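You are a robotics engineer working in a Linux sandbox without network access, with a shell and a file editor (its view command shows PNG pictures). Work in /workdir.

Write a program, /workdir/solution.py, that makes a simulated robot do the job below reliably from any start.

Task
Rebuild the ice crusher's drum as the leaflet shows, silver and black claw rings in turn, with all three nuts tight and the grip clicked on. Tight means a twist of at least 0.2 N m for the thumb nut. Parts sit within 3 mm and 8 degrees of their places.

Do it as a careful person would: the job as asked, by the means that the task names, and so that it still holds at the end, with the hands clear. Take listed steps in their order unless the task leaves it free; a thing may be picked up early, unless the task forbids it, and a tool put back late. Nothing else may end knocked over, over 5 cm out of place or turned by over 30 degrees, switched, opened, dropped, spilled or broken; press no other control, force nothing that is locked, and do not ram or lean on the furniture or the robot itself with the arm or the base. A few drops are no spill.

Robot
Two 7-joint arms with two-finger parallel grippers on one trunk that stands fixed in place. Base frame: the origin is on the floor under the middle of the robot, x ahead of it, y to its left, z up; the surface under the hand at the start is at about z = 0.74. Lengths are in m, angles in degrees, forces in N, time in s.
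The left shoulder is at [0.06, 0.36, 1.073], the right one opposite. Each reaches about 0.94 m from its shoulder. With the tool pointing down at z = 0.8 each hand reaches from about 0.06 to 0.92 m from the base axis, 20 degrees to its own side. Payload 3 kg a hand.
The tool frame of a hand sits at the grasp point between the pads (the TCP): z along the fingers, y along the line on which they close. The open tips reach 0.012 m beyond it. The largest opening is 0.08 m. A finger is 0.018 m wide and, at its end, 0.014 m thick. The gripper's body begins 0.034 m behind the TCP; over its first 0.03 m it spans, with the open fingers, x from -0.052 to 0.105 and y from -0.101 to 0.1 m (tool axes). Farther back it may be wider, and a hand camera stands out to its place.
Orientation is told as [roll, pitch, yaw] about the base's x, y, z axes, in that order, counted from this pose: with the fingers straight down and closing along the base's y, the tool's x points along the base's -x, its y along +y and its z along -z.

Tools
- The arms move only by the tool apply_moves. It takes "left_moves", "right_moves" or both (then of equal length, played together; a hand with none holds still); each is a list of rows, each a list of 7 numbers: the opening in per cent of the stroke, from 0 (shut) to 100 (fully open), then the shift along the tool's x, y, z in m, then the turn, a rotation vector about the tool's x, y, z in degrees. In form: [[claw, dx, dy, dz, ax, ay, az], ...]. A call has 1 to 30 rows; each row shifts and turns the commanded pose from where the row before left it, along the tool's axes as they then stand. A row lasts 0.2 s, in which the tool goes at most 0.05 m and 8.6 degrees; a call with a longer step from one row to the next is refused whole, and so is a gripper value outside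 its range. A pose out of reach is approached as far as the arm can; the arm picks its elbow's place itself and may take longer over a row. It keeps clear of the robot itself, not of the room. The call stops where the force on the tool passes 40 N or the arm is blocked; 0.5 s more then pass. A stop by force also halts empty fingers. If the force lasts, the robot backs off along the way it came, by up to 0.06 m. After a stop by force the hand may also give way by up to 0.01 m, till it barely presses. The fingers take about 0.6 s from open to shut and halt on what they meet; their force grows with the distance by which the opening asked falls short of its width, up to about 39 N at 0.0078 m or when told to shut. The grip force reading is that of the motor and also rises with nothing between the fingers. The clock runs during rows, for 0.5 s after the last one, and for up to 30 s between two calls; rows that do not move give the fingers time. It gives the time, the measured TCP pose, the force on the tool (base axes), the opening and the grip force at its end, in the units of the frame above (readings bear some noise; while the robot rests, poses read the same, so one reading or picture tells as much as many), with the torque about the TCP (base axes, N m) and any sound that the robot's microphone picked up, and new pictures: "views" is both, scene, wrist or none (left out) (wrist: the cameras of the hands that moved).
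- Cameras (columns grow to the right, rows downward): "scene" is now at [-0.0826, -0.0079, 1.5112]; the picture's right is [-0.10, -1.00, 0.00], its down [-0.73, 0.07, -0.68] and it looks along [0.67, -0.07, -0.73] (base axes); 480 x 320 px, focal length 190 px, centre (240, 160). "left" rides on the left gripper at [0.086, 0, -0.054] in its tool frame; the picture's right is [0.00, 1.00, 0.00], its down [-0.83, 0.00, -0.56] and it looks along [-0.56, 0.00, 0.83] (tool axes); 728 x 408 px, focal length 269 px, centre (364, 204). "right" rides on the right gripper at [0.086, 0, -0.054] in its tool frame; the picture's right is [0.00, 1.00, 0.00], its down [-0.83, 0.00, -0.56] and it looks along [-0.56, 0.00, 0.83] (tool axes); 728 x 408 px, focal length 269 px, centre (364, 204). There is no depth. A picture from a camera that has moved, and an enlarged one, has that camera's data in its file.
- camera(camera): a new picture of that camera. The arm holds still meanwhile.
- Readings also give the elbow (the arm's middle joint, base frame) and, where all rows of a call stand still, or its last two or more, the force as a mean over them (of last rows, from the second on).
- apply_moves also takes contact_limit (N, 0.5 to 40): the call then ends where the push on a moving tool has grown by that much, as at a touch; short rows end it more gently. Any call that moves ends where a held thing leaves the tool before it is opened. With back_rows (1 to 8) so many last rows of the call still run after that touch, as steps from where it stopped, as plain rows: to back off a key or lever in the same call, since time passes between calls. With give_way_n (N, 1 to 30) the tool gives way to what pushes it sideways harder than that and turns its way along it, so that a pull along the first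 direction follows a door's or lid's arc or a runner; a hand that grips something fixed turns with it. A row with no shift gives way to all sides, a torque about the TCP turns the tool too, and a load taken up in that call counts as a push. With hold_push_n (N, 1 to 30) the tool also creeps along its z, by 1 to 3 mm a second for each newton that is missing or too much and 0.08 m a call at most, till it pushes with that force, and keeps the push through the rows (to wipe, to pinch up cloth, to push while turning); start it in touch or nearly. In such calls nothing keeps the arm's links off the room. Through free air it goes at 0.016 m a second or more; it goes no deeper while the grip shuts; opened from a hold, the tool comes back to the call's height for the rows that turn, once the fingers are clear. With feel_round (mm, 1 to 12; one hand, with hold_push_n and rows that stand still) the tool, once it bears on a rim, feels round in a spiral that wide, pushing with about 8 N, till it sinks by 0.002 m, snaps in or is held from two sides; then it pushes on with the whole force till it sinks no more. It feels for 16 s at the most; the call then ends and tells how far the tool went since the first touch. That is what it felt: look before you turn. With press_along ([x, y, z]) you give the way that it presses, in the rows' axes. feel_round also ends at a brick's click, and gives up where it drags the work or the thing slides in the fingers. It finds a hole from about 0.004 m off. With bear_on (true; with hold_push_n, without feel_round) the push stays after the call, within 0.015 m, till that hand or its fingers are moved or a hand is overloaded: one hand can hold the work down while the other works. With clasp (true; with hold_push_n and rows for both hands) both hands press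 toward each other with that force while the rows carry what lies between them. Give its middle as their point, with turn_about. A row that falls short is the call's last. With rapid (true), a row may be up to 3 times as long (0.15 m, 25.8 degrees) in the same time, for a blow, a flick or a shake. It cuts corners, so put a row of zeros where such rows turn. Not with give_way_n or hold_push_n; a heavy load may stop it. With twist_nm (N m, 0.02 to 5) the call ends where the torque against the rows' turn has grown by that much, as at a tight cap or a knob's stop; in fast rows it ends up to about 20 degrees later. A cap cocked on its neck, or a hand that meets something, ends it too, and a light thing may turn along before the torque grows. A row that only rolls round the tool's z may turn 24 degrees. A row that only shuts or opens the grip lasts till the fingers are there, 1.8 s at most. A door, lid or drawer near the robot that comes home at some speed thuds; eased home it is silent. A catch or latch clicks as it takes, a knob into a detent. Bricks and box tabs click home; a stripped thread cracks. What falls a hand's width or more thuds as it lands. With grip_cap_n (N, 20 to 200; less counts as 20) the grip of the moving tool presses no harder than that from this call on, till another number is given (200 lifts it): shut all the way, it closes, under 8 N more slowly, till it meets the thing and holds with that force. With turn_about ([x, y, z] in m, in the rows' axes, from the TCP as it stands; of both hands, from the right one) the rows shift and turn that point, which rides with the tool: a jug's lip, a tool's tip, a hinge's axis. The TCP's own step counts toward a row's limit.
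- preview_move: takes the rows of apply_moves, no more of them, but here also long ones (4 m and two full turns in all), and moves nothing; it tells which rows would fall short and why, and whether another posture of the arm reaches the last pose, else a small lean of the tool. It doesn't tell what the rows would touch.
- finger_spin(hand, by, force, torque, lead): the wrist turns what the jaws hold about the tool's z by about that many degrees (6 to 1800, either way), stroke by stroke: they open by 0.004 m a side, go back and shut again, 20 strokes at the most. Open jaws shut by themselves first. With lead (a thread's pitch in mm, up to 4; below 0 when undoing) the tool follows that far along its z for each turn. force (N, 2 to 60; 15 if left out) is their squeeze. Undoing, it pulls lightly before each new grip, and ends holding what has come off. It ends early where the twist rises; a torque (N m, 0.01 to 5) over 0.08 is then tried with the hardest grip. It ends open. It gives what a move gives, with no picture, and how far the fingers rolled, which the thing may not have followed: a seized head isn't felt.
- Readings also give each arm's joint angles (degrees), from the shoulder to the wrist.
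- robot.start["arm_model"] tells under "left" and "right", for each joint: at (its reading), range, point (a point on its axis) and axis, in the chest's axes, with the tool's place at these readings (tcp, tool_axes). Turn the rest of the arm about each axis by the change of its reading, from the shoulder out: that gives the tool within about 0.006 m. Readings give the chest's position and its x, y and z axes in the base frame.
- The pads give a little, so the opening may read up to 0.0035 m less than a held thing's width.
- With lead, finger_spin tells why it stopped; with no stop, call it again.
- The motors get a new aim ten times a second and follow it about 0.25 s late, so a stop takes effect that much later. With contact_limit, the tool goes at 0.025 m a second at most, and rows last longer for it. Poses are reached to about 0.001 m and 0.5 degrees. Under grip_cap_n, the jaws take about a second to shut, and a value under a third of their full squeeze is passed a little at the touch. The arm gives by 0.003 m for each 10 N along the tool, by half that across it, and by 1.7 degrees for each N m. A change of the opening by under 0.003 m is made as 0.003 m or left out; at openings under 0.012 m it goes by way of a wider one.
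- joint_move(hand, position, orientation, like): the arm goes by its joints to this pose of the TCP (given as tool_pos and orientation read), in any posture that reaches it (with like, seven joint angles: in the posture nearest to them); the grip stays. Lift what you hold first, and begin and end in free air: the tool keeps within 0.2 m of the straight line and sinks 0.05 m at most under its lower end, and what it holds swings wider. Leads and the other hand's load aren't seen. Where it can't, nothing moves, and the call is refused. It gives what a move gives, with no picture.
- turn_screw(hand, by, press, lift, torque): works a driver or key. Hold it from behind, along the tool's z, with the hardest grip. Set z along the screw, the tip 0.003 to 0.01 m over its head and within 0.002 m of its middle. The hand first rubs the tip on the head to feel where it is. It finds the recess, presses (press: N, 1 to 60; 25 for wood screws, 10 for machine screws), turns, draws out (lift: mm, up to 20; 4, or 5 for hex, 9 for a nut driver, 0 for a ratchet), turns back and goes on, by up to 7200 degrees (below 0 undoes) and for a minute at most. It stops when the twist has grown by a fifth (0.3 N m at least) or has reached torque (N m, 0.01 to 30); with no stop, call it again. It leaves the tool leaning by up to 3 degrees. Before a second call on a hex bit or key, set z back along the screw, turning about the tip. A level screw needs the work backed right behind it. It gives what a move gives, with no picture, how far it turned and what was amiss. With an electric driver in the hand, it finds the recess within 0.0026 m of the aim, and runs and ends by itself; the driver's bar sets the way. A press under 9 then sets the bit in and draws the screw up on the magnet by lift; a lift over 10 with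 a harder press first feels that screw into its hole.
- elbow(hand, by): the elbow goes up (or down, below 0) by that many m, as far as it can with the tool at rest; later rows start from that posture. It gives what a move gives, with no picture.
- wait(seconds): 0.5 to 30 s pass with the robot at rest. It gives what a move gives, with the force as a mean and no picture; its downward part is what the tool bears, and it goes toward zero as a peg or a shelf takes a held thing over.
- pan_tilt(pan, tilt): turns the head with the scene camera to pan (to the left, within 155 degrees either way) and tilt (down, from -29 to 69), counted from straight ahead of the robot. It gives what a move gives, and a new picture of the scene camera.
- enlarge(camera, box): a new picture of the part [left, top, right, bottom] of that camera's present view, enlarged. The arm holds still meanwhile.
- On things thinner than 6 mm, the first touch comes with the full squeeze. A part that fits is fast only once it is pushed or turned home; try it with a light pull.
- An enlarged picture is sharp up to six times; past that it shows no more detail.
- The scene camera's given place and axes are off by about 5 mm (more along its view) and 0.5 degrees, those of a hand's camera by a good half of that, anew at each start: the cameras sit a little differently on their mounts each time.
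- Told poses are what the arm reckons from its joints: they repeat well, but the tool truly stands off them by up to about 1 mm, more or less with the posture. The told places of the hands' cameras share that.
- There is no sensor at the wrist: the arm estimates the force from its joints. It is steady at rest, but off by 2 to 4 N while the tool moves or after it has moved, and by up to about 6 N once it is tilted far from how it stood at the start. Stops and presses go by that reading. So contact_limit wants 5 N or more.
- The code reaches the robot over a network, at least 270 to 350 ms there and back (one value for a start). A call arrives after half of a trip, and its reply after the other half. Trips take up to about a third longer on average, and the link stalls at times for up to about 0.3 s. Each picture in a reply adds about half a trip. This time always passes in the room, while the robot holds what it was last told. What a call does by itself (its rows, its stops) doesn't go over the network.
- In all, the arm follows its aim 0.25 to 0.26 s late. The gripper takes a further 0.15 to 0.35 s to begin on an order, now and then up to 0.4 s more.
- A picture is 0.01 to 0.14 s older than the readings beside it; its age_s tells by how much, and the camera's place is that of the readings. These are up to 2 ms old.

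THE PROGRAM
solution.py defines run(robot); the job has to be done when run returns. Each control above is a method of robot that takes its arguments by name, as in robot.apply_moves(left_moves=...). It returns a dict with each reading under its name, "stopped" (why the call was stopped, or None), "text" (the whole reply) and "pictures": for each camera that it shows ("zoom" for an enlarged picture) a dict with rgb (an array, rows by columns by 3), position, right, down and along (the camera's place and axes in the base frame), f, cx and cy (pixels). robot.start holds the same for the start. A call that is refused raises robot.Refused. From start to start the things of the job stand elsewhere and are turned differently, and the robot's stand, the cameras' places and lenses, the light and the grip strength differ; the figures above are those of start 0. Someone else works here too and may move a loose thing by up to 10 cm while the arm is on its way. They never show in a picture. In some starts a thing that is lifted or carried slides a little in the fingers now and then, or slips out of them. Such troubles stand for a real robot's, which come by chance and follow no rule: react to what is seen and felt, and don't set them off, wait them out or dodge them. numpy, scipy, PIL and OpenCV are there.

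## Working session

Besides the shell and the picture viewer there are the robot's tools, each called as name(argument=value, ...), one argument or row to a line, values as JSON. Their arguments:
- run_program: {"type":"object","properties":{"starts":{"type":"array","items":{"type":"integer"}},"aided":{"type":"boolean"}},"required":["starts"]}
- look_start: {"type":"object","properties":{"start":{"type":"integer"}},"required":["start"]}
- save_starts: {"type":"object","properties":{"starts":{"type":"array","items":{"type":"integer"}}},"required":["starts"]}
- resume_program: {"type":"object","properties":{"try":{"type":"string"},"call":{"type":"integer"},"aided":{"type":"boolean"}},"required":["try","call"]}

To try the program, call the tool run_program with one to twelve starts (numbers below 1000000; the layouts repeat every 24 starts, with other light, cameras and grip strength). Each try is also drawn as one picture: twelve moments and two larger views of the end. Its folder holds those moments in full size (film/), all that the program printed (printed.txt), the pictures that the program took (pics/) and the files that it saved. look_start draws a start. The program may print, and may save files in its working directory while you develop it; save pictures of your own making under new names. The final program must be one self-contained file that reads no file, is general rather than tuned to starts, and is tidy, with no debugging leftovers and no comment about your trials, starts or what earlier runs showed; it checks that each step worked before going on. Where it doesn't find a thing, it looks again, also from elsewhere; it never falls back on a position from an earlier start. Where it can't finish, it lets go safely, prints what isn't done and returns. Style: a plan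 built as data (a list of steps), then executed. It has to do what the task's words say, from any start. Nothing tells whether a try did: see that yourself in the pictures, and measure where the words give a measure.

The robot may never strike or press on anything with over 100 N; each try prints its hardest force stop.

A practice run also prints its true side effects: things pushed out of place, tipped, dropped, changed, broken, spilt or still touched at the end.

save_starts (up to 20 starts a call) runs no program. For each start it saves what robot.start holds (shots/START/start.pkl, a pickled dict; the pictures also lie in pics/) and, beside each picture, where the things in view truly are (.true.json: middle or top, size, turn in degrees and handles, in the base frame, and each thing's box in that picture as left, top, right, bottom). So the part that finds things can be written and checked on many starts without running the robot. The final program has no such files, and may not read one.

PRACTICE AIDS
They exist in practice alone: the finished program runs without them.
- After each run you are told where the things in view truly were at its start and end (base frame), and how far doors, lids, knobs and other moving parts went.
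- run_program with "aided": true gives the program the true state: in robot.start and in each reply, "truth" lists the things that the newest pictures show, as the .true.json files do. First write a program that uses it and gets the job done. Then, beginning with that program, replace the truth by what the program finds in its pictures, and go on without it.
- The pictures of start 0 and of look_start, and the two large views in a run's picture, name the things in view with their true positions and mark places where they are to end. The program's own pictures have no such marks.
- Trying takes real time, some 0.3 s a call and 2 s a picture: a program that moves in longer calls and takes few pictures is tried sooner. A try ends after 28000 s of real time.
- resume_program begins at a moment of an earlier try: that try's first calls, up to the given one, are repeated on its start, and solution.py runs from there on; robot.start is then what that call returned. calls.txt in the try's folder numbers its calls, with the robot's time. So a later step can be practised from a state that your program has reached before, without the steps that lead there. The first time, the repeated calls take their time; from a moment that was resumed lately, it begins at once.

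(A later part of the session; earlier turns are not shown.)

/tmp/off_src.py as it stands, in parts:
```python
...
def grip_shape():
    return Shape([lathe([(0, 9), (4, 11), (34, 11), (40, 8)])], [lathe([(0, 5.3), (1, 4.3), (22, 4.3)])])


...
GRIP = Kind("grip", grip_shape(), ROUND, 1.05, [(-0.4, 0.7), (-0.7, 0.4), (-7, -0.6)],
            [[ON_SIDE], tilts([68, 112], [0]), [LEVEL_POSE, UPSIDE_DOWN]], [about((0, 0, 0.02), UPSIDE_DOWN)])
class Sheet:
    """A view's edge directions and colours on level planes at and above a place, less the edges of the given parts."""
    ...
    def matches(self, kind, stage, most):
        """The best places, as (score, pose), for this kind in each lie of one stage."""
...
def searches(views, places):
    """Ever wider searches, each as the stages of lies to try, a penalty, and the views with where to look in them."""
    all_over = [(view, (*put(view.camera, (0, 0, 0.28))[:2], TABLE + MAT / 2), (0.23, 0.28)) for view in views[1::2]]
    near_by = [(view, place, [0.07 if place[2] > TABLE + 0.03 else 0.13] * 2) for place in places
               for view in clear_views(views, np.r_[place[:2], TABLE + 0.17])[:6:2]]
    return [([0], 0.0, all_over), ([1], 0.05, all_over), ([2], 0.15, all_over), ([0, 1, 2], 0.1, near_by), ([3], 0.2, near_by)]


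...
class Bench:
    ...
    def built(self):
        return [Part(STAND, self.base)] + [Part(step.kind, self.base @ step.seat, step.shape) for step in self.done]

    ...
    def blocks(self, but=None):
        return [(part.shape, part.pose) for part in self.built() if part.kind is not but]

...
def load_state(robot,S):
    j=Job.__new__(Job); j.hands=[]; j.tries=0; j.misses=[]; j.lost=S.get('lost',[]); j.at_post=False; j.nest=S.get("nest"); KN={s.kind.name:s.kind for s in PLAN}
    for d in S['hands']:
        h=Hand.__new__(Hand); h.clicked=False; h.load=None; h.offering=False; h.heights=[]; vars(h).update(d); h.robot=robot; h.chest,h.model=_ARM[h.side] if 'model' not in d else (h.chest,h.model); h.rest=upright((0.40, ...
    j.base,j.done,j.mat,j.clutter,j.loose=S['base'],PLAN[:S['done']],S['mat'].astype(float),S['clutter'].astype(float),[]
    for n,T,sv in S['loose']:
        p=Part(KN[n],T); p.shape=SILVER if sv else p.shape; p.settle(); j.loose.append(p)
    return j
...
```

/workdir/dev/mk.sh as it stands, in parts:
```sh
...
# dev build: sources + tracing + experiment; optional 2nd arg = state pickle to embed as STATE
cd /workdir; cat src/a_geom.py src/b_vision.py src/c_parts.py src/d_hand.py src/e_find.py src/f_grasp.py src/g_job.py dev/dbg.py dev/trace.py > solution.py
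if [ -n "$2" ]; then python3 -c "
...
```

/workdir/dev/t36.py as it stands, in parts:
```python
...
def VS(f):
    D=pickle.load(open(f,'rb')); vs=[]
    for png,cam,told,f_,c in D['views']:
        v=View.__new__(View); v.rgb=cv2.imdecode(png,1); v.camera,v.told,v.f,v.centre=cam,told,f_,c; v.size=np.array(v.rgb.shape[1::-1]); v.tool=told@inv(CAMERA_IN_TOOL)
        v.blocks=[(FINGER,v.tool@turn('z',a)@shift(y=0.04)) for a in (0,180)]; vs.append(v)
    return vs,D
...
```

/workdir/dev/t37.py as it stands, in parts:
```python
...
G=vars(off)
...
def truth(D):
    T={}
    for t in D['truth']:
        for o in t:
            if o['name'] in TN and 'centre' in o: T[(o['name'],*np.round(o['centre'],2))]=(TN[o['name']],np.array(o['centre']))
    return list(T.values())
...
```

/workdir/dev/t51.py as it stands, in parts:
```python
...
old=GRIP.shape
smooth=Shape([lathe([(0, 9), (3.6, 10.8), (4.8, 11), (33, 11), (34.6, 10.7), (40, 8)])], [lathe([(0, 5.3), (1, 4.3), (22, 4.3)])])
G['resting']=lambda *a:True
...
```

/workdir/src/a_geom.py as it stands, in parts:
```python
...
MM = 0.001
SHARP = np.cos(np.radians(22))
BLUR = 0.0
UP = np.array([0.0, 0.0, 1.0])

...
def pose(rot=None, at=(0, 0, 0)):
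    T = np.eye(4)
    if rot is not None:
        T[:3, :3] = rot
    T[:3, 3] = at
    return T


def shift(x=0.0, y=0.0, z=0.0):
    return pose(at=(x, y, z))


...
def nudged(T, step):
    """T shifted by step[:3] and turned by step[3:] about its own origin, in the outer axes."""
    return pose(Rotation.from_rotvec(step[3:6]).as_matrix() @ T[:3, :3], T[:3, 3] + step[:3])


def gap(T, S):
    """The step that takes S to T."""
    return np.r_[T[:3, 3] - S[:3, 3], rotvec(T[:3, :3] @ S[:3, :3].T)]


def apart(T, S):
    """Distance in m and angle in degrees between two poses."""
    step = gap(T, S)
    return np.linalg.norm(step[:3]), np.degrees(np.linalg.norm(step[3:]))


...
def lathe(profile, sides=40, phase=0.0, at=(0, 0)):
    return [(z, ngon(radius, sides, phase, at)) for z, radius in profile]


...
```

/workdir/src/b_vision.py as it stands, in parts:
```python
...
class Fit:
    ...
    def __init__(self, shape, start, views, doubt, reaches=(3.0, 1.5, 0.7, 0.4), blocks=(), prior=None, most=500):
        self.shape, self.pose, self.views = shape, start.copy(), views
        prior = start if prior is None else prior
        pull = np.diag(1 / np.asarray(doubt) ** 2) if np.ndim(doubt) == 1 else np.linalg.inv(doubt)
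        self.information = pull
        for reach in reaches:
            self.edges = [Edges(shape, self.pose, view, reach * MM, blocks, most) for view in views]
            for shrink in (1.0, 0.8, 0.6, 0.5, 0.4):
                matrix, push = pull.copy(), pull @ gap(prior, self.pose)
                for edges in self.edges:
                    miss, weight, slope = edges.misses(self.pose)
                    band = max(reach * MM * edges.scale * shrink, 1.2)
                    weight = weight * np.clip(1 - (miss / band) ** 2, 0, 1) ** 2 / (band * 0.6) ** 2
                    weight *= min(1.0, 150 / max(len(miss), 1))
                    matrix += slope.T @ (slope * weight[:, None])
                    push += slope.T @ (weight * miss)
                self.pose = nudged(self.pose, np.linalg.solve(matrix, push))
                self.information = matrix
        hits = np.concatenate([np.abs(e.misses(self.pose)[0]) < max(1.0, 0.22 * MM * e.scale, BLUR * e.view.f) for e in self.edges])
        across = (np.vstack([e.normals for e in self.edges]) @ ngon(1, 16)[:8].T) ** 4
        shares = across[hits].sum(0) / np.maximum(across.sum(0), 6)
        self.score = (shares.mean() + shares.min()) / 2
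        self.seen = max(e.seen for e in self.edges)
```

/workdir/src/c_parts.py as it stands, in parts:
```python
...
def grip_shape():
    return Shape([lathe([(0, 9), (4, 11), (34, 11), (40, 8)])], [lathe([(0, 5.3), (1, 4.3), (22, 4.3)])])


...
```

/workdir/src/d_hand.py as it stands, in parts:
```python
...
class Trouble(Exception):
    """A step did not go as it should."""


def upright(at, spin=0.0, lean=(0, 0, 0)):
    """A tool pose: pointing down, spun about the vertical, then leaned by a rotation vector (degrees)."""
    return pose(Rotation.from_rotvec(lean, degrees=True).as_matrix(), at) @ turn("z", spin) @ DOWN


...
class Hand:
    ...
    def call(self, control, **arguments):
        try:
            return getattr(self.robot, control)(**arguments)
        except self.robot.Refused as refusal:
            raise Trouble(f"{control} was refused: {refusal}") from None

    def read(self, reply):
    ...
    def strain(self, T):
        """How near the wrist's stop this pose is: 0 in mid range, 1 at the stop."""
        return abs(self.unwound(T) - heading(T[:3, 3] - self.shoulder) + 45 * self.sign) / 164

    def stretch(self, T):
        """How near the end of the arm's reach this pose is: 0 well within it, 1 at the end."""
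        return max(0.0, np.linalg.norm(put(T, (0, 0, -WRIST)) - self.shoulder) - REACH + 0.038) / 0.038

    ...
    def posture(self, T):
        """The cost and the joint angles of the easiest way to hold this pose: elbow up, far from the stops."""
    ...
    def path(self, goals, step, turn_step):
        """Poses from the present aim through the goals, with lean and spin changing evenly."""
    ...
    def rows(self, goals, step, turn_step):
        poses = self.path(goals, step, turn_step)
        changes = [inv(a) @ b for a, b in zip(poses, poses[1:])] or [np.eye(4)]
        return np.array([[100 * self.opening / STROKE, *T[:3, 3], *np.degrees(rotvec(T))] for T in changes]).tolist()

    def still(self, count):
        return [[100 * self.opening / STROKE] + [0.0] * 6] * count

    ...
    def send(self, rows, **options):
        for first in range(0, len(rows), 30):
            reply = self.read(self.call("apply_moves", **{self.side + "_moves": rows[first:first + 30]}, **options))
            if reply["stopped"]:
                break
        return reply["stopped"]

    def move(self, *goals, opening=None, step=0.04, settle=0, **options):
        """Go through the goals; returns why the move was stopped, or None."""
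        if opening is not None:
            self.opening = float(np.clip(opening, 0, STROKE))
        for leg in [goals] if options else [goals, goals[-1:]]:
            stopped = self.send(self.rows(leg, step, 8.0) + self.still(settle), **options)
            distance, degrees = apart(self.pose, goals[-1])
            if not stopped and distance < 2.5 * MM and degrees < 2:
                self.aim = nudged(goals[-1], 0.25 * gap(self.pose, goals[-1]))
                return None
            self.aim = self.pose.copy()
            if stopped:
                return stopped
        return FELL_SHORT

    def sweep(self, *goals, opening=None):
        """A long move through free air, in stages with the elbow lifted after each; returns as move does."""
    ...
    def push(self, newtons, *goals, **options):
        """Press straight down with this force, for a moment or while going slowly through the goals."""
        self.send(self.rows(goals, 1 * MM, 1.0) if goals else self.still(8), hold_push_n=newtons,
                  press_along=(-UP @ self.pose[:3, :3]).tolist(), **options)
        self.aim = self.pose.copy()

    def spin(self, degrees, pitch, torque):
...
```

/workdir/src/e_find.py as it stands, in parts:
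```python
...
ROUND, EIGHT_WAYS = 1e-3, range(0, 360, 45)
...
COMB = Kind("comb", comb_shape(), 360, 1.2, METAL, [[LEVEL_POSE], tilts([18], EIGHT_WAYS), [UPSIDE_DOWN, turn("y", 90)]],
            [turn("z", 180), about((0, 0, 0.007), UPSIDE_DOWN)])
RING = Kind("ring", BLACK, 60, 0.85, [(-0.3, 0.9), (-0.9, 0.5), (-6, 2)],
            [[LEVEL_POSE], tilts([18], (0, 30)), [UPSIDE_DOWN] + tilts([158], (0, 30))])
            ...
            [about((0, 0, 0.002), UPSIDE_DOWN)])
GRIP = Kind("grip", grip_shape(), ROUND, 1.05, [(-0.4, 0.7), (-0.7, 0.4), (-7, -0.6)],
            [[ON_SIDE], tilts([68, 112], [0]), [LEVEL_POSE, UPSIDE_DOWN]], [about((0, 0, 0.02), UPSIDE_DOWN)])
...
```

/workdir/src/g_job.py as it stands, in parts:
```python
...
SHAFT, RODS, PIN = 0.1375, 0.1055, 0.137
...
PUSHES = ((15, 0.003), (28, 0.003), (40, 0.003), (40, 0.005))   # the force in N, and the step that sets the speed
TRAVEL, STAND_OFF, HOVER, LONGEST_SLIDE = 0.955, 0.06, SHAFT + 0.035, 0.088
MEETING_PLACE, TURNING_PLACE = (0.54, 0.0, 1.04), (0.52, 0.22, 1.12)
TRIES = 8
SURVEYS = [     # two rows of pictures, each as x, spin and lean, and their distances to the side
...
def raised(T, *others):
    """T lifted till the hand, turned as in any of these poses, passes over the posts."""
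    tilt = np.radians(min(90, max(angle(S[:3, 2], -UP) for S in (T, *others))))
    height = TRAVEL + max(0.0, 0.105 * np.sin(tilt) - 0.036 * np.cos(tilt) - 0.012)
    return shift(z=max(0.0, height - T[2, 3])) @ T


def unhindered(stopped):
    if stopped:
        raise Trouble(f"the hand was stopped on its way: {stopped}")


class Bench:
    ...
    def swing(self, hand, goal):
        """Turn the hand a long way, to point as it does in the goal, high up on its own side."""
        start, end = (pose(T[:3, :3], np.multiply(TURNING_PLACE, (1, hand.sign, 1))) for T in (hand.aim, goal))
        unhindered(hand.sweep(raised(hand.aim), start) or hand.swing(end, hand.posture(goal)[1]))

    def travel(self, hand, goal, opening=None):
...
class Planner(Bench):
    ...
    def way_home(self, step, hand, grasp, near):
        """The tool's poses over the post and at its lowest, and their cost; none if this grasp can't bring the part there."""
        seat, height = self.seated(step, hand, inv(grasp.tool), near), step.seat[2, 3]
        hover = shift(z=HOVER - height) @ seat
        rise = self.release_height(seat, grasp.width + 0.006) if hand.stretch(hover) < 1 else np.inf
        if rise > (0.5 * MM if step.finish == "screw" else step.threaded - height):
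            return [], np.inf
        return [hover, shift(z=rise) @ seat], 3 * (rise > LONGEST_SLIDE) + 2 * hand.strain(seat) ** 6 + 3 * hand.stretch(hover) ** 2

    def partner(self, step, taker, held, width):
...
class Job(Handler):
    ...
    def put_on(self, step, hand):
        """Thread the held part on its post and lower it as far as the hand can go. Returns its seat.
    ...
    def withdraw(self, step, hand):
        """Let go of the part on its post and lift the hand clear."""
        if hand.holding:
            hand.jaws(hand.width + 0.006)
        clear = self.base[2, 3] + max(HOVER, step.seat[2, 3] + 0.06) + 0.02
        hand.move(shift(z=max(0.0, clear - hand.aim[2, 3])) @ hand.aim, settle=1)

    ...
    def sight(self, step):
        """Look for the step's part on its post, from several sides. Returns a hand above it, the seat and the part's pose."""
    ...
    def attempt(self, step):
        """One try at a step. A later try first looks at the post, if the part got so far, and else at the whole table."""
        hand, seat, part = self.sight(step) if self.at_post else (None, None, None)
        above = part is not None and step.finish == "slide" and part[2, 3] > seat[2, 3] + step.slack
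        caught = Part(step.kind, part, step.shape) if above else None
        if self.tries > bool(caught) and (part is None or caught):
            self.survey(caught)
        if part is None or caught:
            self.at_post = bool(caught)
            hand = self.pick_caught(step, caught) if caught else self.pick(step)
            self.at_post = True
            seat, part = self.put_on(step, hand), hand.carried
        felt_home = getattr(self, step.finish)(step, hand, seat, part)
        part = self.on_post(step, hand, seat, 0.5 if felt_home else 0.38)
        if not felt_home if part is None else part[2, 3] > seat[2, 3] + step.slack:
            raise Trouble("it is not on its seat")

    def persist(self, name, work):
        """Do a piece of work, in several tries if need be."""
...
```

```bash
cd /workdir && python3 - <<'E'
def sub(p,a,b,n=1):
    s=open(p).read(); assert s.count(a)>=1,(p,a); open(p,'w').write(s.replace(a,b))
sub('src/a_geom.py',"BLUR = 0.0\n","")
sub('src/b_vision.py',", BLUR * e.view.f)",")")
sub('src/c_parts.py',"lathe([(0, 9), (4, 11), (34, 11), (40, 8)])","lathe([(0, 9), (3.6, 10.8), (4.8, 11), (33, 11), (34.6, 10.7), (40, 8)])")
sub('src/d_hand.py','''            if not stopped and distance < 2.5 * MM and degrees < 2:
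                self.aim = nudged(goals[-1], 0.25 * gap(self.pose, goals[-1]))
                return None
            self.aim = self.pose.copy()
            if stopped:
''','''            if not stopped and distance < 2.5 * MM and degrees < 2:
                drifted = settle and not options and distance > 1 * MM
                self.aim = nudged(goals[-1], gap(self.pose, goals[-1]) * (0.8 if drifted else 0.25))
                return None
            line = self.path(leg, 0.4 * MM, 1.0) if "row's line" in (stopped or "") else [self.pose]
            self.aim = min(line, key=lambda T: apart(T, self.pose)[0]).copy()
            if stopped:
''')
sub('src/d_hand.py','''        self.send(self.rows(goals, 1 * MM, 1.0) if goals else self.still(8), hold_push_n=newtons,
                  press_along=(-UP @ self.pose[:3, :3]).tolist(), **options)
        self.aim = self.pose.copy()
''','''        stopped = self.send(self.rows(goals, 1 * MM, 1.0) if goals else self.still(8), hold_push_n=newtons,
                            press_along=(-UP @ self.pose[:3, :3]).tolist(), **options)
        aim, give = goals[-1] if goals else self.aim, (self.force[2] - 3) * 0.8 * MM
        self.aim = self.pose.copy() if stopped else shift(z=self.pose[2, 3] - give - aim[2, 3]) @ aim
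''')
E
grep -n "stopped in row" runs/029_start*/printed.txt | sed 's/.*stopped in row [0-9]* ([a-z]* hand)//' | sort | uniq -c | sort -rn | head; grep -h "push 8" runs/02[6-9]*/printed.txt | sed 's/.*\] \[[^]]*\]//' | sort | uniq -c | sort -rn | head -5
cd dev; cat > t52.py <<'E'
from t37 import *
import io,contextlib
for f in sys.argv[1:]:
    vs,D=VS(f); j=load_state(None,D['state']); known=j.built() if j.done else []
    for v in vs: v.blocks+=j.blocks() if j.done else []
    ms=[]
    for stages,pen,regions in searches(vs,[])[:3]:
        m=sorted([x for r in regions for x in Sheet(*r,known).matches(GRIP,stages[0],3)],key=lambda x:-x[0])[:10]
        for lk,T in m:
            r=G['confirmed'](GRIP,T,lk-GRIP.sure-pen,vs,known)
            if r and not any(np.linalg.norm(r.middle-c)<0.03 for k,c in truth(D)): ms.append((r.merit,r.middle,r.score))
    ms.sort(key=lambda x:-x[0]); fl=[m for m in ms if np.linalg.norm(m[1]-ms[0][1])>0.03]
    print(f[8:],'best %.2f score %.2f'%(ms[0][0],ms[0][2]),np.round(ms[0][1]*1000),'next',[('%.2f'%m[0],np.round(m[1]*1000)) for m in fl[:1]],flush=True)
E
fs=$(for d in ../runs/029_start* ../runs/028_start*; do ls $d/d*_views.pkl | head -1; done); (echo $fs | cut -d' ' -f1-6 | xargs python3 t52.py > /tmp/a0 & echo $fs | cut -d' ' -f7-12 | xargs python3 t52.py > /tmp/a1; wait); cat /tmp/a0 /tmp/a1
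```

```text
     18 : it sank and bears again, or is held from two sides; the commanded pose is now the measured one
     12 : the held thing left the tool; the commanded pose is now the measured one
      4 : the torque grew by the amount asked; the commanded pose is now the measured one
      2 : the force on the tool passed its limit at 45 N (the readings are from after the stop); the commanded pose is now the measured one
      2 : the force on the tool passed its limit at 43 N (the readings are from after the stop); the commanded pose is now the measured one
      1 : the force on the tool passed its limit at 46 N (the readings are from after the stop); the commanded pose is now the measured one
      1 : the force on the tool passed its limit at 42 N (the readings are from after the stop); the commanded pose is now the measured one
      1 : the force on the tool passed its limit at 40 N (the readings are from after the stop); the commanded pose is now the measured one
     22  
      2  stopped in row 5 (right hand): the torque grew by the amount asked; the commanded pose is now the measured one
      2  stopped in row 4 (right hand): the torque grew by the amount asked; the commanded pose is now the measured one
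      1  stopped in row 6 (right hand): the torque grew by the amount asked; the commanded pose is now the measured one
029_start0/d003_views.pkl best 0.51 score 0.63 [625.  64. 762.] next [('0.00', array([ 745., -207.,  757.]))]
029_start1/d003_views.pkl best 0.65 score 0.92 [839.   5. 765.] next [('-0.52', array([ 914., -142.,  760.]))]
029_start10/d003_views.pkl best 0.76 score 0.78 [647. 270. 762.] next [('-0.05', array([ 792., -264.,  753.]))]
029_start11/d003_views.pkl best 0.60 score 0.75 [566. 285. 761.] next [('-0.52', array([857., -95., 768.]))]
029_start3/d003_views.pkl best 0.57 score 0.82 [798. -45. 762.] next [('-0.55', array([ 746., -155.,  756.]))]
029_start9/d003_views.pkl best 0.73 score 0.83 [597. 247. 762.] next [('-0.48', array([ 897., -243.,  757.]))]
028_start2/d003_views.pkl best 0.62 score 0.79 [738. 165. 761.] next [('-0.10', array([ 788., -190.,  762.]))]
028_start4/d003_views.pkl best 0.55 score 0.72 [765.  46. 761.] next [('-0.42', array([ 857., -197.,  769.]))]
028_start5/d003_views.pkl best 0.48 score 0.64 [758. 168. 762.] next [('0.18', array([ 540., -262.,  747.]))]
028_start6/d003_views.pkl best 0.62 score 0.75 [624.  83. 763.] next [('-0.43', array([ 867., -194.,  759.]))]
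028_start7/d003_views.pkl best 0.66 score 0.78 [792. 185. 761.] next [('-0.08', array([ 910., -261.,  767.]))]
028_start8/d003_views.pkl best 0.66 score 0.84 [583. 298. 750.] next [('-0.59', array([ 857., -243.,  770.]))]
```

```bash
cd /workdir; awk '$0 ~ /13[6-9][0-9]\.|14[01][0-9]\./' runs/029_start0/calls.txt | cut -c1-150 | sed -n 1,40p
```

```text
634 1360.3 s apply_moves
635 1362.3 s apply_moves
636 1362.6 s enlarge
637 1366.5 s apply_moves
638 1369.4 s joint_move
639 1372.6 s apply_moves
640 1375.5 s joint_move
641 1378.5 s apply_moves
642 1379.9 s apply_moves
643 1380.2 s enlarge
644 1382.0 s apply_moves
645 1382.4 s enlarge
646 1383.8 s apply_moves
647 1387.2 s apply_moves
648 1388.6 s apply_moves
649 1390.1 s apply_moves
650 1391.7 s apply_moves
651 1393.7 s apply_moves
652 1395.5 s apply_moves
653 1396.9 s apply_moves
654 1400.2 s joint_move
655 1402.7 s apply_moves
656 1405.1 s apply_moves
657 1408.1 s joint_move
658 1410.5 s apply_moves
659 1410.8 s enlarge
660 1411.4 s preview_move
661 1415.4 s apply_moves
662 1418.6 s apply_moves
663 1419.9 s apply_moves
```

```bash
cd /workdir && cat > dev/ed.py <<'E'
def sub(p,a,b):
    p='/workdir/src/'+p; s=open(p).read(); assert s.count(a)==1,(p,s.count(a),a); open(p,'w').write(s.replace(a,b))
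E
cd dev && python3 - <<'E'
from ed import sub
sub('e_find.py','grip_shape(), ROUND, 1.05','grip_shape(), ROUND, 1.35')
sub('g_job.py','''        start, end = (pose(T[:3, :3], np.multiply(TURNING_PLACE, (1, hand.sign, 1))) for T in (hand.aim, goal))
        unhindered(hand.sweep(raised(hand.aim), start) or hand.swing(end, hand.posture(goal)[1]))
''','''        for place in TURNING_PLACES:
            start, end = (pose(T[:3, :3], np.multiply(place, (1, hand.sign, 1))) for T in (hand.aim, goal))
            unhindered(hand.sweep(raised(hand.aim), start))
            with suppress(Refusal):
                return unhindered(hand.swing(end, hand.posture(goal)[1]))
        raise Trouble(f"the {hand.side} arm finds no way round")
''')
sub('g_job.py','''TRAVEL, STAND_OFF, HOVER, LONGEST_SLIDE = 0.955, 0.06, SHAFT + 0.035, 0.088
MEETING_PLACE, TURNING_PLACE = (0.54, 0.0, 1.04), (0.52, 0.22, 1.12)
''','''TRAVEL, STAND_OFF, HOVER = 0.955, 0.06, SHAFT + 0.035
LONGEST_SLIDE = {RING: 0.088, COMB: 0.078}      # from higher up they land hard
MEETING_PLACE, TURNING_PLACES = (0.54, 0.0, 1.04), [(0.52, 0.22, 1.12), (0.50, 0.28, 1.12), (0.57, 0.28, 1.17), (0.47, 0.25, 1.08)]
''')
sub('g_job.py','''        return [hover, shift(z=rise) @ seat], 3 * (rise > LONGEST_SLIDE) + 2 * hand.strain(seat) ** 6 + 3 * hand.stretch(hover) ** 2
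''','''        hard = rise > LONGEST_SLIDE.get(step.kind, np.inf)
        return [hover, shift(z=rise) @ seat], 3 * hard + 2 * hand.strain(seat) ** 6 + 3 * hand.stretch(hover) ** 2
''')
sub('d_hand.py','''    """A step did not go as it should."""
''','''    """A step did not go as it should."""


class Refusal(Trouble):
    """The robot did not take a call."""
''')
sub('d_hand.py','raise Trouble(f"{control} was refused','raise Refusal(f"{control} was refused')
sub('g_job.py',"max(HOVER, step.seat[2, 3] + 0.06) + 0.02","max(HOVER, step.seat[2, 3] + 0.07) + 0.02")
sub('g_job.py','''            seat, part = self.put_on(step, hand), hand.carried
''','''            seat, part = self.put_on(step, hand), hand.carried
            if step.finish == "press" and hand.stretch(upright(seat[:3, 3] + 0.11 * UP)) > 0.9:
                self.withdraw(step, hand)
                hand, seat, part = self.sight(step)
            if part is None:
                raise Trouble("it is not on its post")
''')
E
cat t28.py | head -40
```

```text
# offline plan through a layout
from off import *
import time,sys
def LAY(s): return load_state(None,pickle.load(open(f'/workdir/dev/lay/{s}/state_00.pkl','rb')))
if __name__=='__main__':
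  for s in sys.argv[1:]:
    j=LAY(s); print('=====',s,np.round(j.base[:3,3]*1000))
    for step in PLAN:
        t=time.time(); parts=[p for p in j.loose if p.shape is step.shape]
        r=next(j.choices(step,parts,WAYS),None); t=time.time()-t
        if r is None:
            print(step.name,'NONE %.0fs'%t,np.round(parts[0].middle*1000)); j.loose.remove(parts[0])
        else:
            if r[0]>3 or t>10: print(step.name,'cost %.1f %.0fs'%(r[0],t),tell(j,r[1]))
            j.loose.remove(r[1].part)
        j.done.append(step)
```

```bash
cd /workdir; wc -l src/*; cat src/a_geom.py src/b_vision.py
```

```text
   219 src/a_geom.py
   173 src/b_vision.py
    71 src/c_parts.py
    51 src/c_parts_dev.py
   285 src/d_hand.py
   365 src/e_find.py
    99 src/f_grasp.py
   852 src/g_job.py
    13 src/h_run.py
  2128 total
import heapq
import re
from collections import Counter
from contextlib import suppress
from copy import copy
from functools import cached_property, lru_cache
from itertools import islice, product
from typing import NamedTuple

import cv2
import numpy as np
from scipy.optimize import least_squares
from scipy.sparse.csgraph import connected_components
from scipy.spatial import cKDTree
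from scipy.spatial.transform import Rotation

MM = 0.001
SHARP = np.cos(np.radians(22))
UP = np.array([0.0, 0.0, 1.0])


# ---------------------------------------------------------------- poses

def unit(v):
    v = np.asarray(v, float)
    return v / np.maximum(np.linalg.norm(v, axis=-1, keepdims=True), 1e-12)


def pose(rot=None, at=(0, 0, 0)):
    T = np.eye(4)
    if rot is not None:
        T[:3, :3] = rot
    T[:3, 3] = at
    return T


def shift(x=0.0, y=0.0, z=0.0):
    return pose(at=(x, y, z))


def turn(axis, degrees):
    return pose(Rotation.from_euler(axis, degrees, degrees=True).as_matrix())


def about(at, T):
    return shift(*at) @ T @ shift(*np.negative(at))


def inv(T):
    return pose(T[:3, :3].T, -T[:3, :3].T @ T[:3, 3])


def put(T, points):
    return np.asarray(points, float) @ T[:3, :3].T + T[:3, 3]


def rotvec(R):
    return Rotation.from_matrix(R[:3, :3]).as_rotvec()


def nudged(T, step):
    """T shifted by step[:3] and turned by step[3:] about its own origin, in the outer axes."""
    return pose(Rotation.from_rotvec(step[3:6]).as_matrix() @ T[:3, :3], T[:3, 3] + step[:3])


def gap(T, S):
    """The step that takes S to T."""
    return np.r_[T[:3, 3] - S[:3, 3], rotvec(T[:3, :3] @ S[:3, :3].T)]


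def apart(T, S):
    """Distance in m and angle in degrees between two poses."""
    step = gap(T, S)
    return np.linalg.norm(step[:3]), np.degrees(np.linalg.norm(step[3:]))


def angle(a, b):
    return np.degrees(np.arccos(np.clip(unit(a) @ unit(b), -1, 1)))


def heading(v):
    return np.degrees(np.arctan2(v[1], v[0]))


def wrap(degrees, period=360.0):
    return (degrees + period / 2) % period - period / 2


def scattered(points, count):
    """Indices of so many points, spread as far apart as can be."""
    chosen, distance = [], np.linalg.norm(points - points.mean(0), axis=1)
    for _ in range(count):
        chosen.append(distance.argmax())
        distance = np.minimum(distance, np.linalg.norm(points - points[chosen[-1]], axis=1))
    return np.array(chosen)


def spread(shift_mm, tilt, spin=None, rise_mm=None):
    """Standard deviations of a pose, from mm and degrees."""
    rise_mm = shift_mm if rise_mm is None else rise_mm
    spin = tilt if spin is None else spin
    return np.r_[np.array([shift_mm, shift_mm, rise_mm]) * MM, np.radians([tilt, tilt, spin])]


# ---------------------------------------------------------------- shapes (drawn in mm)

def ngon(radius, sides=40, phase=0.0, at=(0, 0)):
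    a = np.radians(phase + np.arange(sides) * 360.0 / sides)
    return np.c_[np.cos(a), np.sin(a)] * radius + at


def rounded(corners):
    """Outline through corners (x, y, radius), counter-clockwise."""
    corners, points = np.array(corners, float), []
    for before, here, after in zip(np.roll(corners, 1, 0), corners, np.roll(corners, -1, 0)):
        a, b, radius = unit(before[:2] - here[:2]), unit(after[:2] - here[:2]), here[2]
        if radius == 0:
            points.append(here[:2])
            continue
        half = np.arccos(a @ b) / 2
        centre = here[:2] + unit(a + b) * radius / np.sin(half)
        first, last = (heading(here[:2] + d * radius / np.tan(half) - centre) for d in (a, b))
        arc = np.radians(first + np.linspace(0, 1, 8) * wrap(last - first))
        points += list(centre + radius * np.c_[np.cos(arc), np.sin(arc)])
    return np.array(points)


def box(x0, x1, y0, y1, radius=0):
    return rounded([(x1, y0, radius), (x1, y1, radius), (x0, y1, radius), (x0, y0, radius)])


def prism(outline, z0, z1):
    return [(z0, np.array(outline, float)), (z1, np.array(outline, float))]


def lathe(profile, sides=40, phase=0.0, at=(0, 0)):
    return [(z, ngon(radius, sides, phase, at)) for z, radius in profile]


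class Shape:
    """A rigid part: lofted solids less lofted holes. It knows its edges and what it fills."""

    def __init__(self, solids, holes=(), cell=0.4, spacing=0.8, blank=()):
        self.cell = cell * MM
        corners = np.vstack([np.c_[o, np.full(len(o), z)] for s in [*solids, *blank] for z, o in s]) * MM
        self.low, self.high = corners.min(0), corners.max(0)
        self.middle = (self.low + self.high) / 2
        self.radius = np.linalg.norm(corners - self.middle, axis=1).max()
        self.origin = self.low - 2 * self.cell
        self.grid = np.zeros(np.ceil((self.high - self.origin) / self.cell).astype(int)[::-1] + 3, np.uint8)
        for lofts, value in ((solids, 1), (blank, 1), (holes, 0)):
            for loft in lofts:
                self._paint(loft, value)
        rows = np.vstack([self._edges(s, 1, spacing) for s in solids] + [self._edges(h, -1, spacing) for h in holes])
        points, normals = rows[:, :3] * MM, rows[:, 6:12].reshape(-1, 2, 3)
        outside = ~self.fills(points + unit(normals.sum(1)) * 1.8 * self.cell)
        rows = rows[outside]
        self.points, self.tangents = rows[:, :3] * MM, rows[:, 3:6]
        self.sides = rows[:, 6:12].reshape(-1, 2, 3)
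        self.sharp = (self.sides[:, 0] * self.sides[:, 1]).sum(1) < SHARP
        self.core = self.grid
        for axis in range(3):
            self.core = self.core & np.roll(self.core, 1, axis) & np.roll(self.core, -1, axis)
        stride = max(1, round(2.0 / cell))
        self.bulk = np.argwhere(self.core[::stride, ::stride, ::stride])[:, ::-1] * stride * self.cell + self.origin

    def _paint(self, loft, value):
        for k in range(len(self.grid)):
            z = (self.origin[2] + k * self.cell) / MM
            for (z0, a), (z1, b) in zip(loft, loft[1:]):
                if z0 <= z <= z1 and z1 > z0:
                    outline = ((a + (b - a) * (z - z0) / (z1 - z0)) * MM - self.origin[:2]) / self.cell
                    cv2.fillPoly(self.grid[k], [np.round(outline * 16).astype(np.int32)], value, shift=4)

    @staticmethod
    def _edges(loft, sign, spacing):
        """Rows of point, tangent and the normals of the two faces that meet there."""
        levels = np.array([np.c_[o, np.full(len(o), z)] for z, o in loft])
        ahead = np.roll(levels, -1, 1)
        faces = sign * unit(np.cross(ahead[:-1] - levels[:-1], levels[1:] - levels[:-1]))
        cap = np.broadcast_to(UP, levels[:1].shape)
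        bands = np.concatenate([-cap, faces, cap])
        starts, ends, left, right = (np.vstack([a.reshape(-1, 3), b.reshape(-1, 3)]) for a, b in (
            (levels, levels[:-1]), (ahead, levels[1:]), (bands[:-1], faces), (bands[1:], np.roll(faces, 1, 1))))
        counts = np.maximum(1, np.round(np.linalg.norm(ends - starts, axis=1) / spacing)).astype(int)
        edge = np.repeat(np.arange(len(counts)), counts)
        along = np.concatenate([(np.arange(n) + 0.5) / n for n in counts])[:, None]
        run = (ends - starts)[edge]
        rows = np.c_[starts[edge] + along * run, unit(run), left[edge], right[edge]]
        return rows if sign > 0 else rows[(left * right).sum(1)[edge] < SHARP]

    def corners(self, margin):
        return np.stack(np.meshgrid(*zip(self.low - margin, self.high + margin)), -1).reshape(-1, 3)

    def fills(self, points, grid=None):
        grid = self.grid if grid is None else grid
        index = np.rint((points - self.origin) / self.cell).astype(np.int32)
        index = np.clip(index, 0, np.array(grid.shape[::-1]) - 1)
        return grid[index[..., 2], index[..., 1], index[..., 0]] > 0

    def hides(self, points, eye):
        """Which of the points this shape hides from the eye; all in its own frame."""
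        rays = unit(eye - points)
        safe = np.where(np.abs(rays) < 1e-9, 1e-9, rays)
        a, b = (self.low - points) / safe, (self.high - points) / safe
        near, far = np.maximum(np.minimum(a, b).max(1), self.cell), np.maximum(a, b).min(1)
        hidden, hit = np.zeros(len(points), bool), far > near
        if hit.any():
            steps = int(min(110, (far - near)[hit].max() / self.cell / 1.5 + 2))
            depth = near[hit, None] + (far - near)[hit, None] * np.linspace(0, 1, steps)
            hidden[hit] = self.fills(points[hit, None] + rays[hit, None] * depth[..., None], self.core).any(1)
        return hidden

    def outline(self, eye):
        """Indices of the edge points that show from the eye."""
        facing = (self.sides * unit(eye - self.points)[:, None]).sum(2)
        front = facing > 0
        shown = np.flatnonzero((front[:, 0] != front[:, 1]) | (self.sharp & front.all(1)))
        return shown[~self.hides(self.points[shown] + unit(self.sides[shown].sum(1)) * self.cell / 2, eye)]


# ---------------------------------------------------------------- pictures and edge fitting

def sample(image, pixels):
    count = pixels.size // 2
    rows = np.resize(pixels.astype(np.float32), (count // 512 + 1, 512, 2))
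    values = cv2.remap(image, rows, None, cv2.INTER_LINEAR, borderMode=cv2.BORDER_REPLICATE)
    return values.reshape(rows.size // 2, -1)[:count].reshape(*pixels.shape[:-1], values.size * 2 // rows.size)


def edge_field(image, blur):
    """Cosine and sine of twice the edges' normal direction, of length 1 on a clear edge and 0 on none."""
    dx, dy = (np.atleast_3d(cv2.Sobel(image, cv2.CV_32F, *order, scale=1 / 8)) for order in ((1, 0), (0, 1)))
    power = cv2.GaussianBlur((dx * dx + dy * dy).sum(2), (0, 0), 1.0)
    field = np.dstack([(dx * dx - dy * dy).sum(2), 2 * (dx * dy).sum(2)]) / (power + 12)[..., None]
    return cv2.GaussianBlur(field, (0, 0), blur)


class View:
    """A picture with its camera's pose, and the known things (shape, pose) that may block it."""

    def __init__(self, picture, mount=np.eye(4), blocks=()):
        axes = np.stack([picture["right"], picture["down"], picture["along"]], 1)
        self.told = pose(Rotation.from_matrix(axes).as_matrix(), picture["position"])
        self.camera = self.told @ mount
        self.f, self.centre = picture["f"], np.array([picture["cx"], picture["cy"]]) - 0.5
        self.rgb = np.ascontiguousarray(picture["rgb"])
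        self.size = np.array(self.rgb.shape[1::-1])
        self.blocks = list(blocks)

    @property
    def eye(self):
        return self.camera[:3, 3]

    @cached_property
    def colours(self):
        """log2 of red to green, blue to green, and green, counted from the colour of the blue mat."""
        rgb = self.rgb.astype(np.float32) + 2
        red, green, blue = rgb.transpose(2, 0, 1)
        bluish = rgb[(blue > 1.15 * red) & (blue > green) & (green > 1.05 * red) & (green > 50)]
        tones = np.log2(rgb / np.median(bluish if len(bluish) > 2000 else rgb.reshape(-1, 3), axis=0))
        return (tones[..., [0, 2, 1]] - tones[..., 1:2] * [1, 1, 0]).astype(np.float32)

    def project(self, points):
        local = put(inv(self.camera), points)
        return local[..., :2] / np.maximum(local[..., 2:], 1e-3) * self.f + self.centre

    def within(self, pixels, margin=3):
        return ((pixels >= margin) & (pixels < self.size - margin)).all(-1)

    def covered(self, points, width):
        """A picture that is 1 in a square of this width round each of the points, and else 0."""
        pixels, marks = self.project(points), np.zeros(self.size[::-1], np.float32)
        marks[tuple(np.rint(pixels[self.within(pixels, 1)]).astype(int).T[::-1])] = 1
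        return cv2.dilate(marks, np.ones((width, width), np.uint8))

    def blocked(self, points, blocks=()):
        hidden = np.zeros(len(points), bool)
        for shape, T in [*self.blocks, *blocks]:
            back = inv(T)
            hidden |= shape.hides(put(back, points), put(back, self.eye))
        return hidden

    @lru_cache(maxsize=12)
    def smooth(self, blur):
        return cv2.GaussianBlur(np.sqrt(self.rgb.astype(np.float32) + 8) * 16, (0, 0), blur)

    @lru_cache(maxsize=12)
    def grain(self, blur):
        return edge_field(self.smooth(0.7), blur)


class Edges:
    """The edge points of a posed shape in one view, each with the picture's edges found across it."""

    def __init__(self, shape, T, view, reach, blocks=(), most=500):
        index = shape.outline(put(inv(T), view.eye))
        self.whole = max(len(index), 1)
        index = index[view.within(view.project(put(T, shape.points[index])))]
        stride = max(1.0, len(index) / most)
        index = index[np.arange(0, len(index) - 0.5, stride).astype(int)]
        index = index[~view.blocked(put(T, shape.points[index]), blocks)]
        points, tangents = put(T, shape.points[index]), shape.tangents[index] @ T[:3, :3].T
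        pixels = view.project(points)
        run = (view.project(points + tangents * 0.1 * MM) - pixels) / (0.1 * MM)
        self.scale = view.f / np.linalg.norm(put(T, shape.middle) - view.eye)
        keep = np.linalg.norm(run, axis=1) > 0.25 * self.scale
        self.view, self.index, self.points = view, index[keep], shape.points[index[keep]]
        self.seen = len(self.index) * stride / self.whole
        self.pixels, along = pixels[keep], unit(run[keep])
        self.normals = along[:, ::-1] * [1, -1]
        self.found = self._search(along, max(reach * self.scale, 2.0)) if keep.any() else np.zeros((0, 1))

    def _search(self, along, reach):
        step = max(0.5, reach / 20)
        across = np.arange(-np.ceil(reach / step) - 3, np.ceil(reach / step) + 3.5) * step
        lengthwise = np.array([-1.0, -0.5, 0.0, 0.5, 1.0]) * np.clip(0.5 * MM * self.scale, 1.0, 4.0)
        spots = (self.pixels[:, None, None] + self.normals[:, None, None] * across[None, :, None, None]
                 + along[:, None, None] * lengthwise[None, None, :, None])
        strips = sample(self.view.smooth(0.7 if step < 0.9 else 1.3), spots)
        lines = strips.mean(2)
        slope = np.linalg.norm(lines[:, 2:] - lines[:, :-2], axis=2) / (2 * step)
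        askew = np.linalg.norm(strips[:, 1:-1, 3:].mean(2) - strips[:, 1:-1, :2].mean(2), axis=2) / (1.5 * lengthwise[-1])
        a, b, c = slope[:, :-2], slope[:, 1:-1], slope[:, 2:]
        width = 2 * int(3 / step) + 1
        nearby = cv2.dilate(b, np.ones((1, width), np.uint8))
        peak = (b >= a) & (b > c) & (b > 1.6) & (b > 0.5 * nearby) & (b > 1.5 * askew[:, 1:-1])
        where = across[2:-2] + step * 0.5 * (a - c) / np.minimum(a - 2 * b + c, -1e-6)
        order = np.argsort(-np.where(peak, b, 0), axis=1)[:, :4]
        take = lambda values: np.take_along_axis(values, order, 1)
        self.strength = take(b)
        return np.where(take(peak), take(where), 1e4)

    def misses(self, T):
        """Distance (px) to the nearest edge found, its weight, and its derivative by the pose."""
        view, points = self.view, put(T, self.points)
        local = put(inv(view.camera), points)
        depth = np.maximum(local[:, 2:], 1e-3)
        moved = ((local[:, :2] / depth * view.f + view.centre - self.pixels) * self.normals).sum(1)
        misses = self.found - moved[:, None]
        rows, best = np.arange(len(points)), np.abs(misses).argmin(1)
        slope = np.c_[self.normals, -(self.normals * local[:, :2] / depth).sum(1)] * view.f / depth
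        slope = slope @ view.camera[:3, :3].T
        weight = np.clip(self.strength[rows, best] / 6.0, 0.2, 1.0) if len(rows) else np.zeros(0)
        return misses[rows, best], weight, np.c_[slope, np.cross(points - T[:3, 3], slope)]


def aligned(shape, T, views, ranges, blocks=(), step=1.0):
    """T shifted, by up to the ranges (mm) along the outer axes, to where the views show its edges best."""
    axes = [np.linspace(-r, r, 2 * int(np.ceil(r / step)) + 1) for r in ranges]
    shifts = np.stack(np.meshgrid(*axes), -1).reshape(-1, 3) * MM
    merit = -0.02 * ((shifts / (np.array(ranges) * MM + 1e-9)) ** 2).sum(1)
    for view in views:
        edges = Edges(shape, T, view, 0, blocks, 90)
        if len(edges.pixels):
            middle = put(T, shape.middle)
            moves = view.project(middle + shifts) - view.project(middle)
            field = sample(view.grain(max(0.5, round(step * MM * edges.scale) / 2)), edges.pixels[:, None] + moves)
            nx, ny = edges.normals.T[..., None]
            merit += (field[..., 0] * (nx * nx - ny * ny) + field[..., 1] * 2 * nx * ny).mean(0) / len(views)
    return shift(*shifts[merit.argmax()]) @ T


class Fit:
    """A shape's pose fitted to views.

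    score is the share of its shown edges that the pictures bear out, with the weakest direction counting half.
    """

    def __init__(self, shape, start, views, doubt, reaches=(3.0, 1.5, 0.7, 0.4), blocks=(), prior=None, most=500):
        self.shape, self.pose, self.views = shape, start.copy(), views
        prior = start if prior is None else prior
        pull = np.diag(1 / np.asarray(doubt) ** 2) if np.ndim(doubt) == 1 else np.linalg.inv(doubt)
        self.information = pull
        for reach in reaches:
            self.edges = [Edges(shape, self.pose, view, reach * MM, blocks, most) for view in views]
            for shrink in (1.0, 0.8, 0.6, 0.5, 0.4):
                matrix, push = pull.copy(), pull @ gap(prior, self.pose)
                for edges in self.edges:
                    miss, weight, slope = edges.misses(self.pose)
                    band = max(reach * MM * edges.scale * shrink, 1.2)
                    weight = weight * np.clip(1 - (miss / band) ** 2, 0, 1) ** 2 / (band * 0.6) ** 2
                    weight *= min(1.0, 150 / max(len(miss), 1))
                    matrix += slope.T @ (slope * weight[:, None])
                    push += slope.T @ (weight * miss)
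                self.pose = nudged(self.pose, np.linalg.solve(matrix, push))
                self.information = matrix
        hits = np.concatenate([np.abs(e.misses(self.pose)[0]) < max(1.0, 0.22 * MM * e.scale) for e in self.edges])
        across = (np.vstack([e.normals for e in self.edges]) @ ngon(1, 16)[:8].T) ** 4
        shares = across[hits].sum(0) / np.maximum(across.sum(0), 6)
        self.score = (shares.mean() + shares.min()) / 2
        self.seen = max(e.seen for e in self.edges)
```

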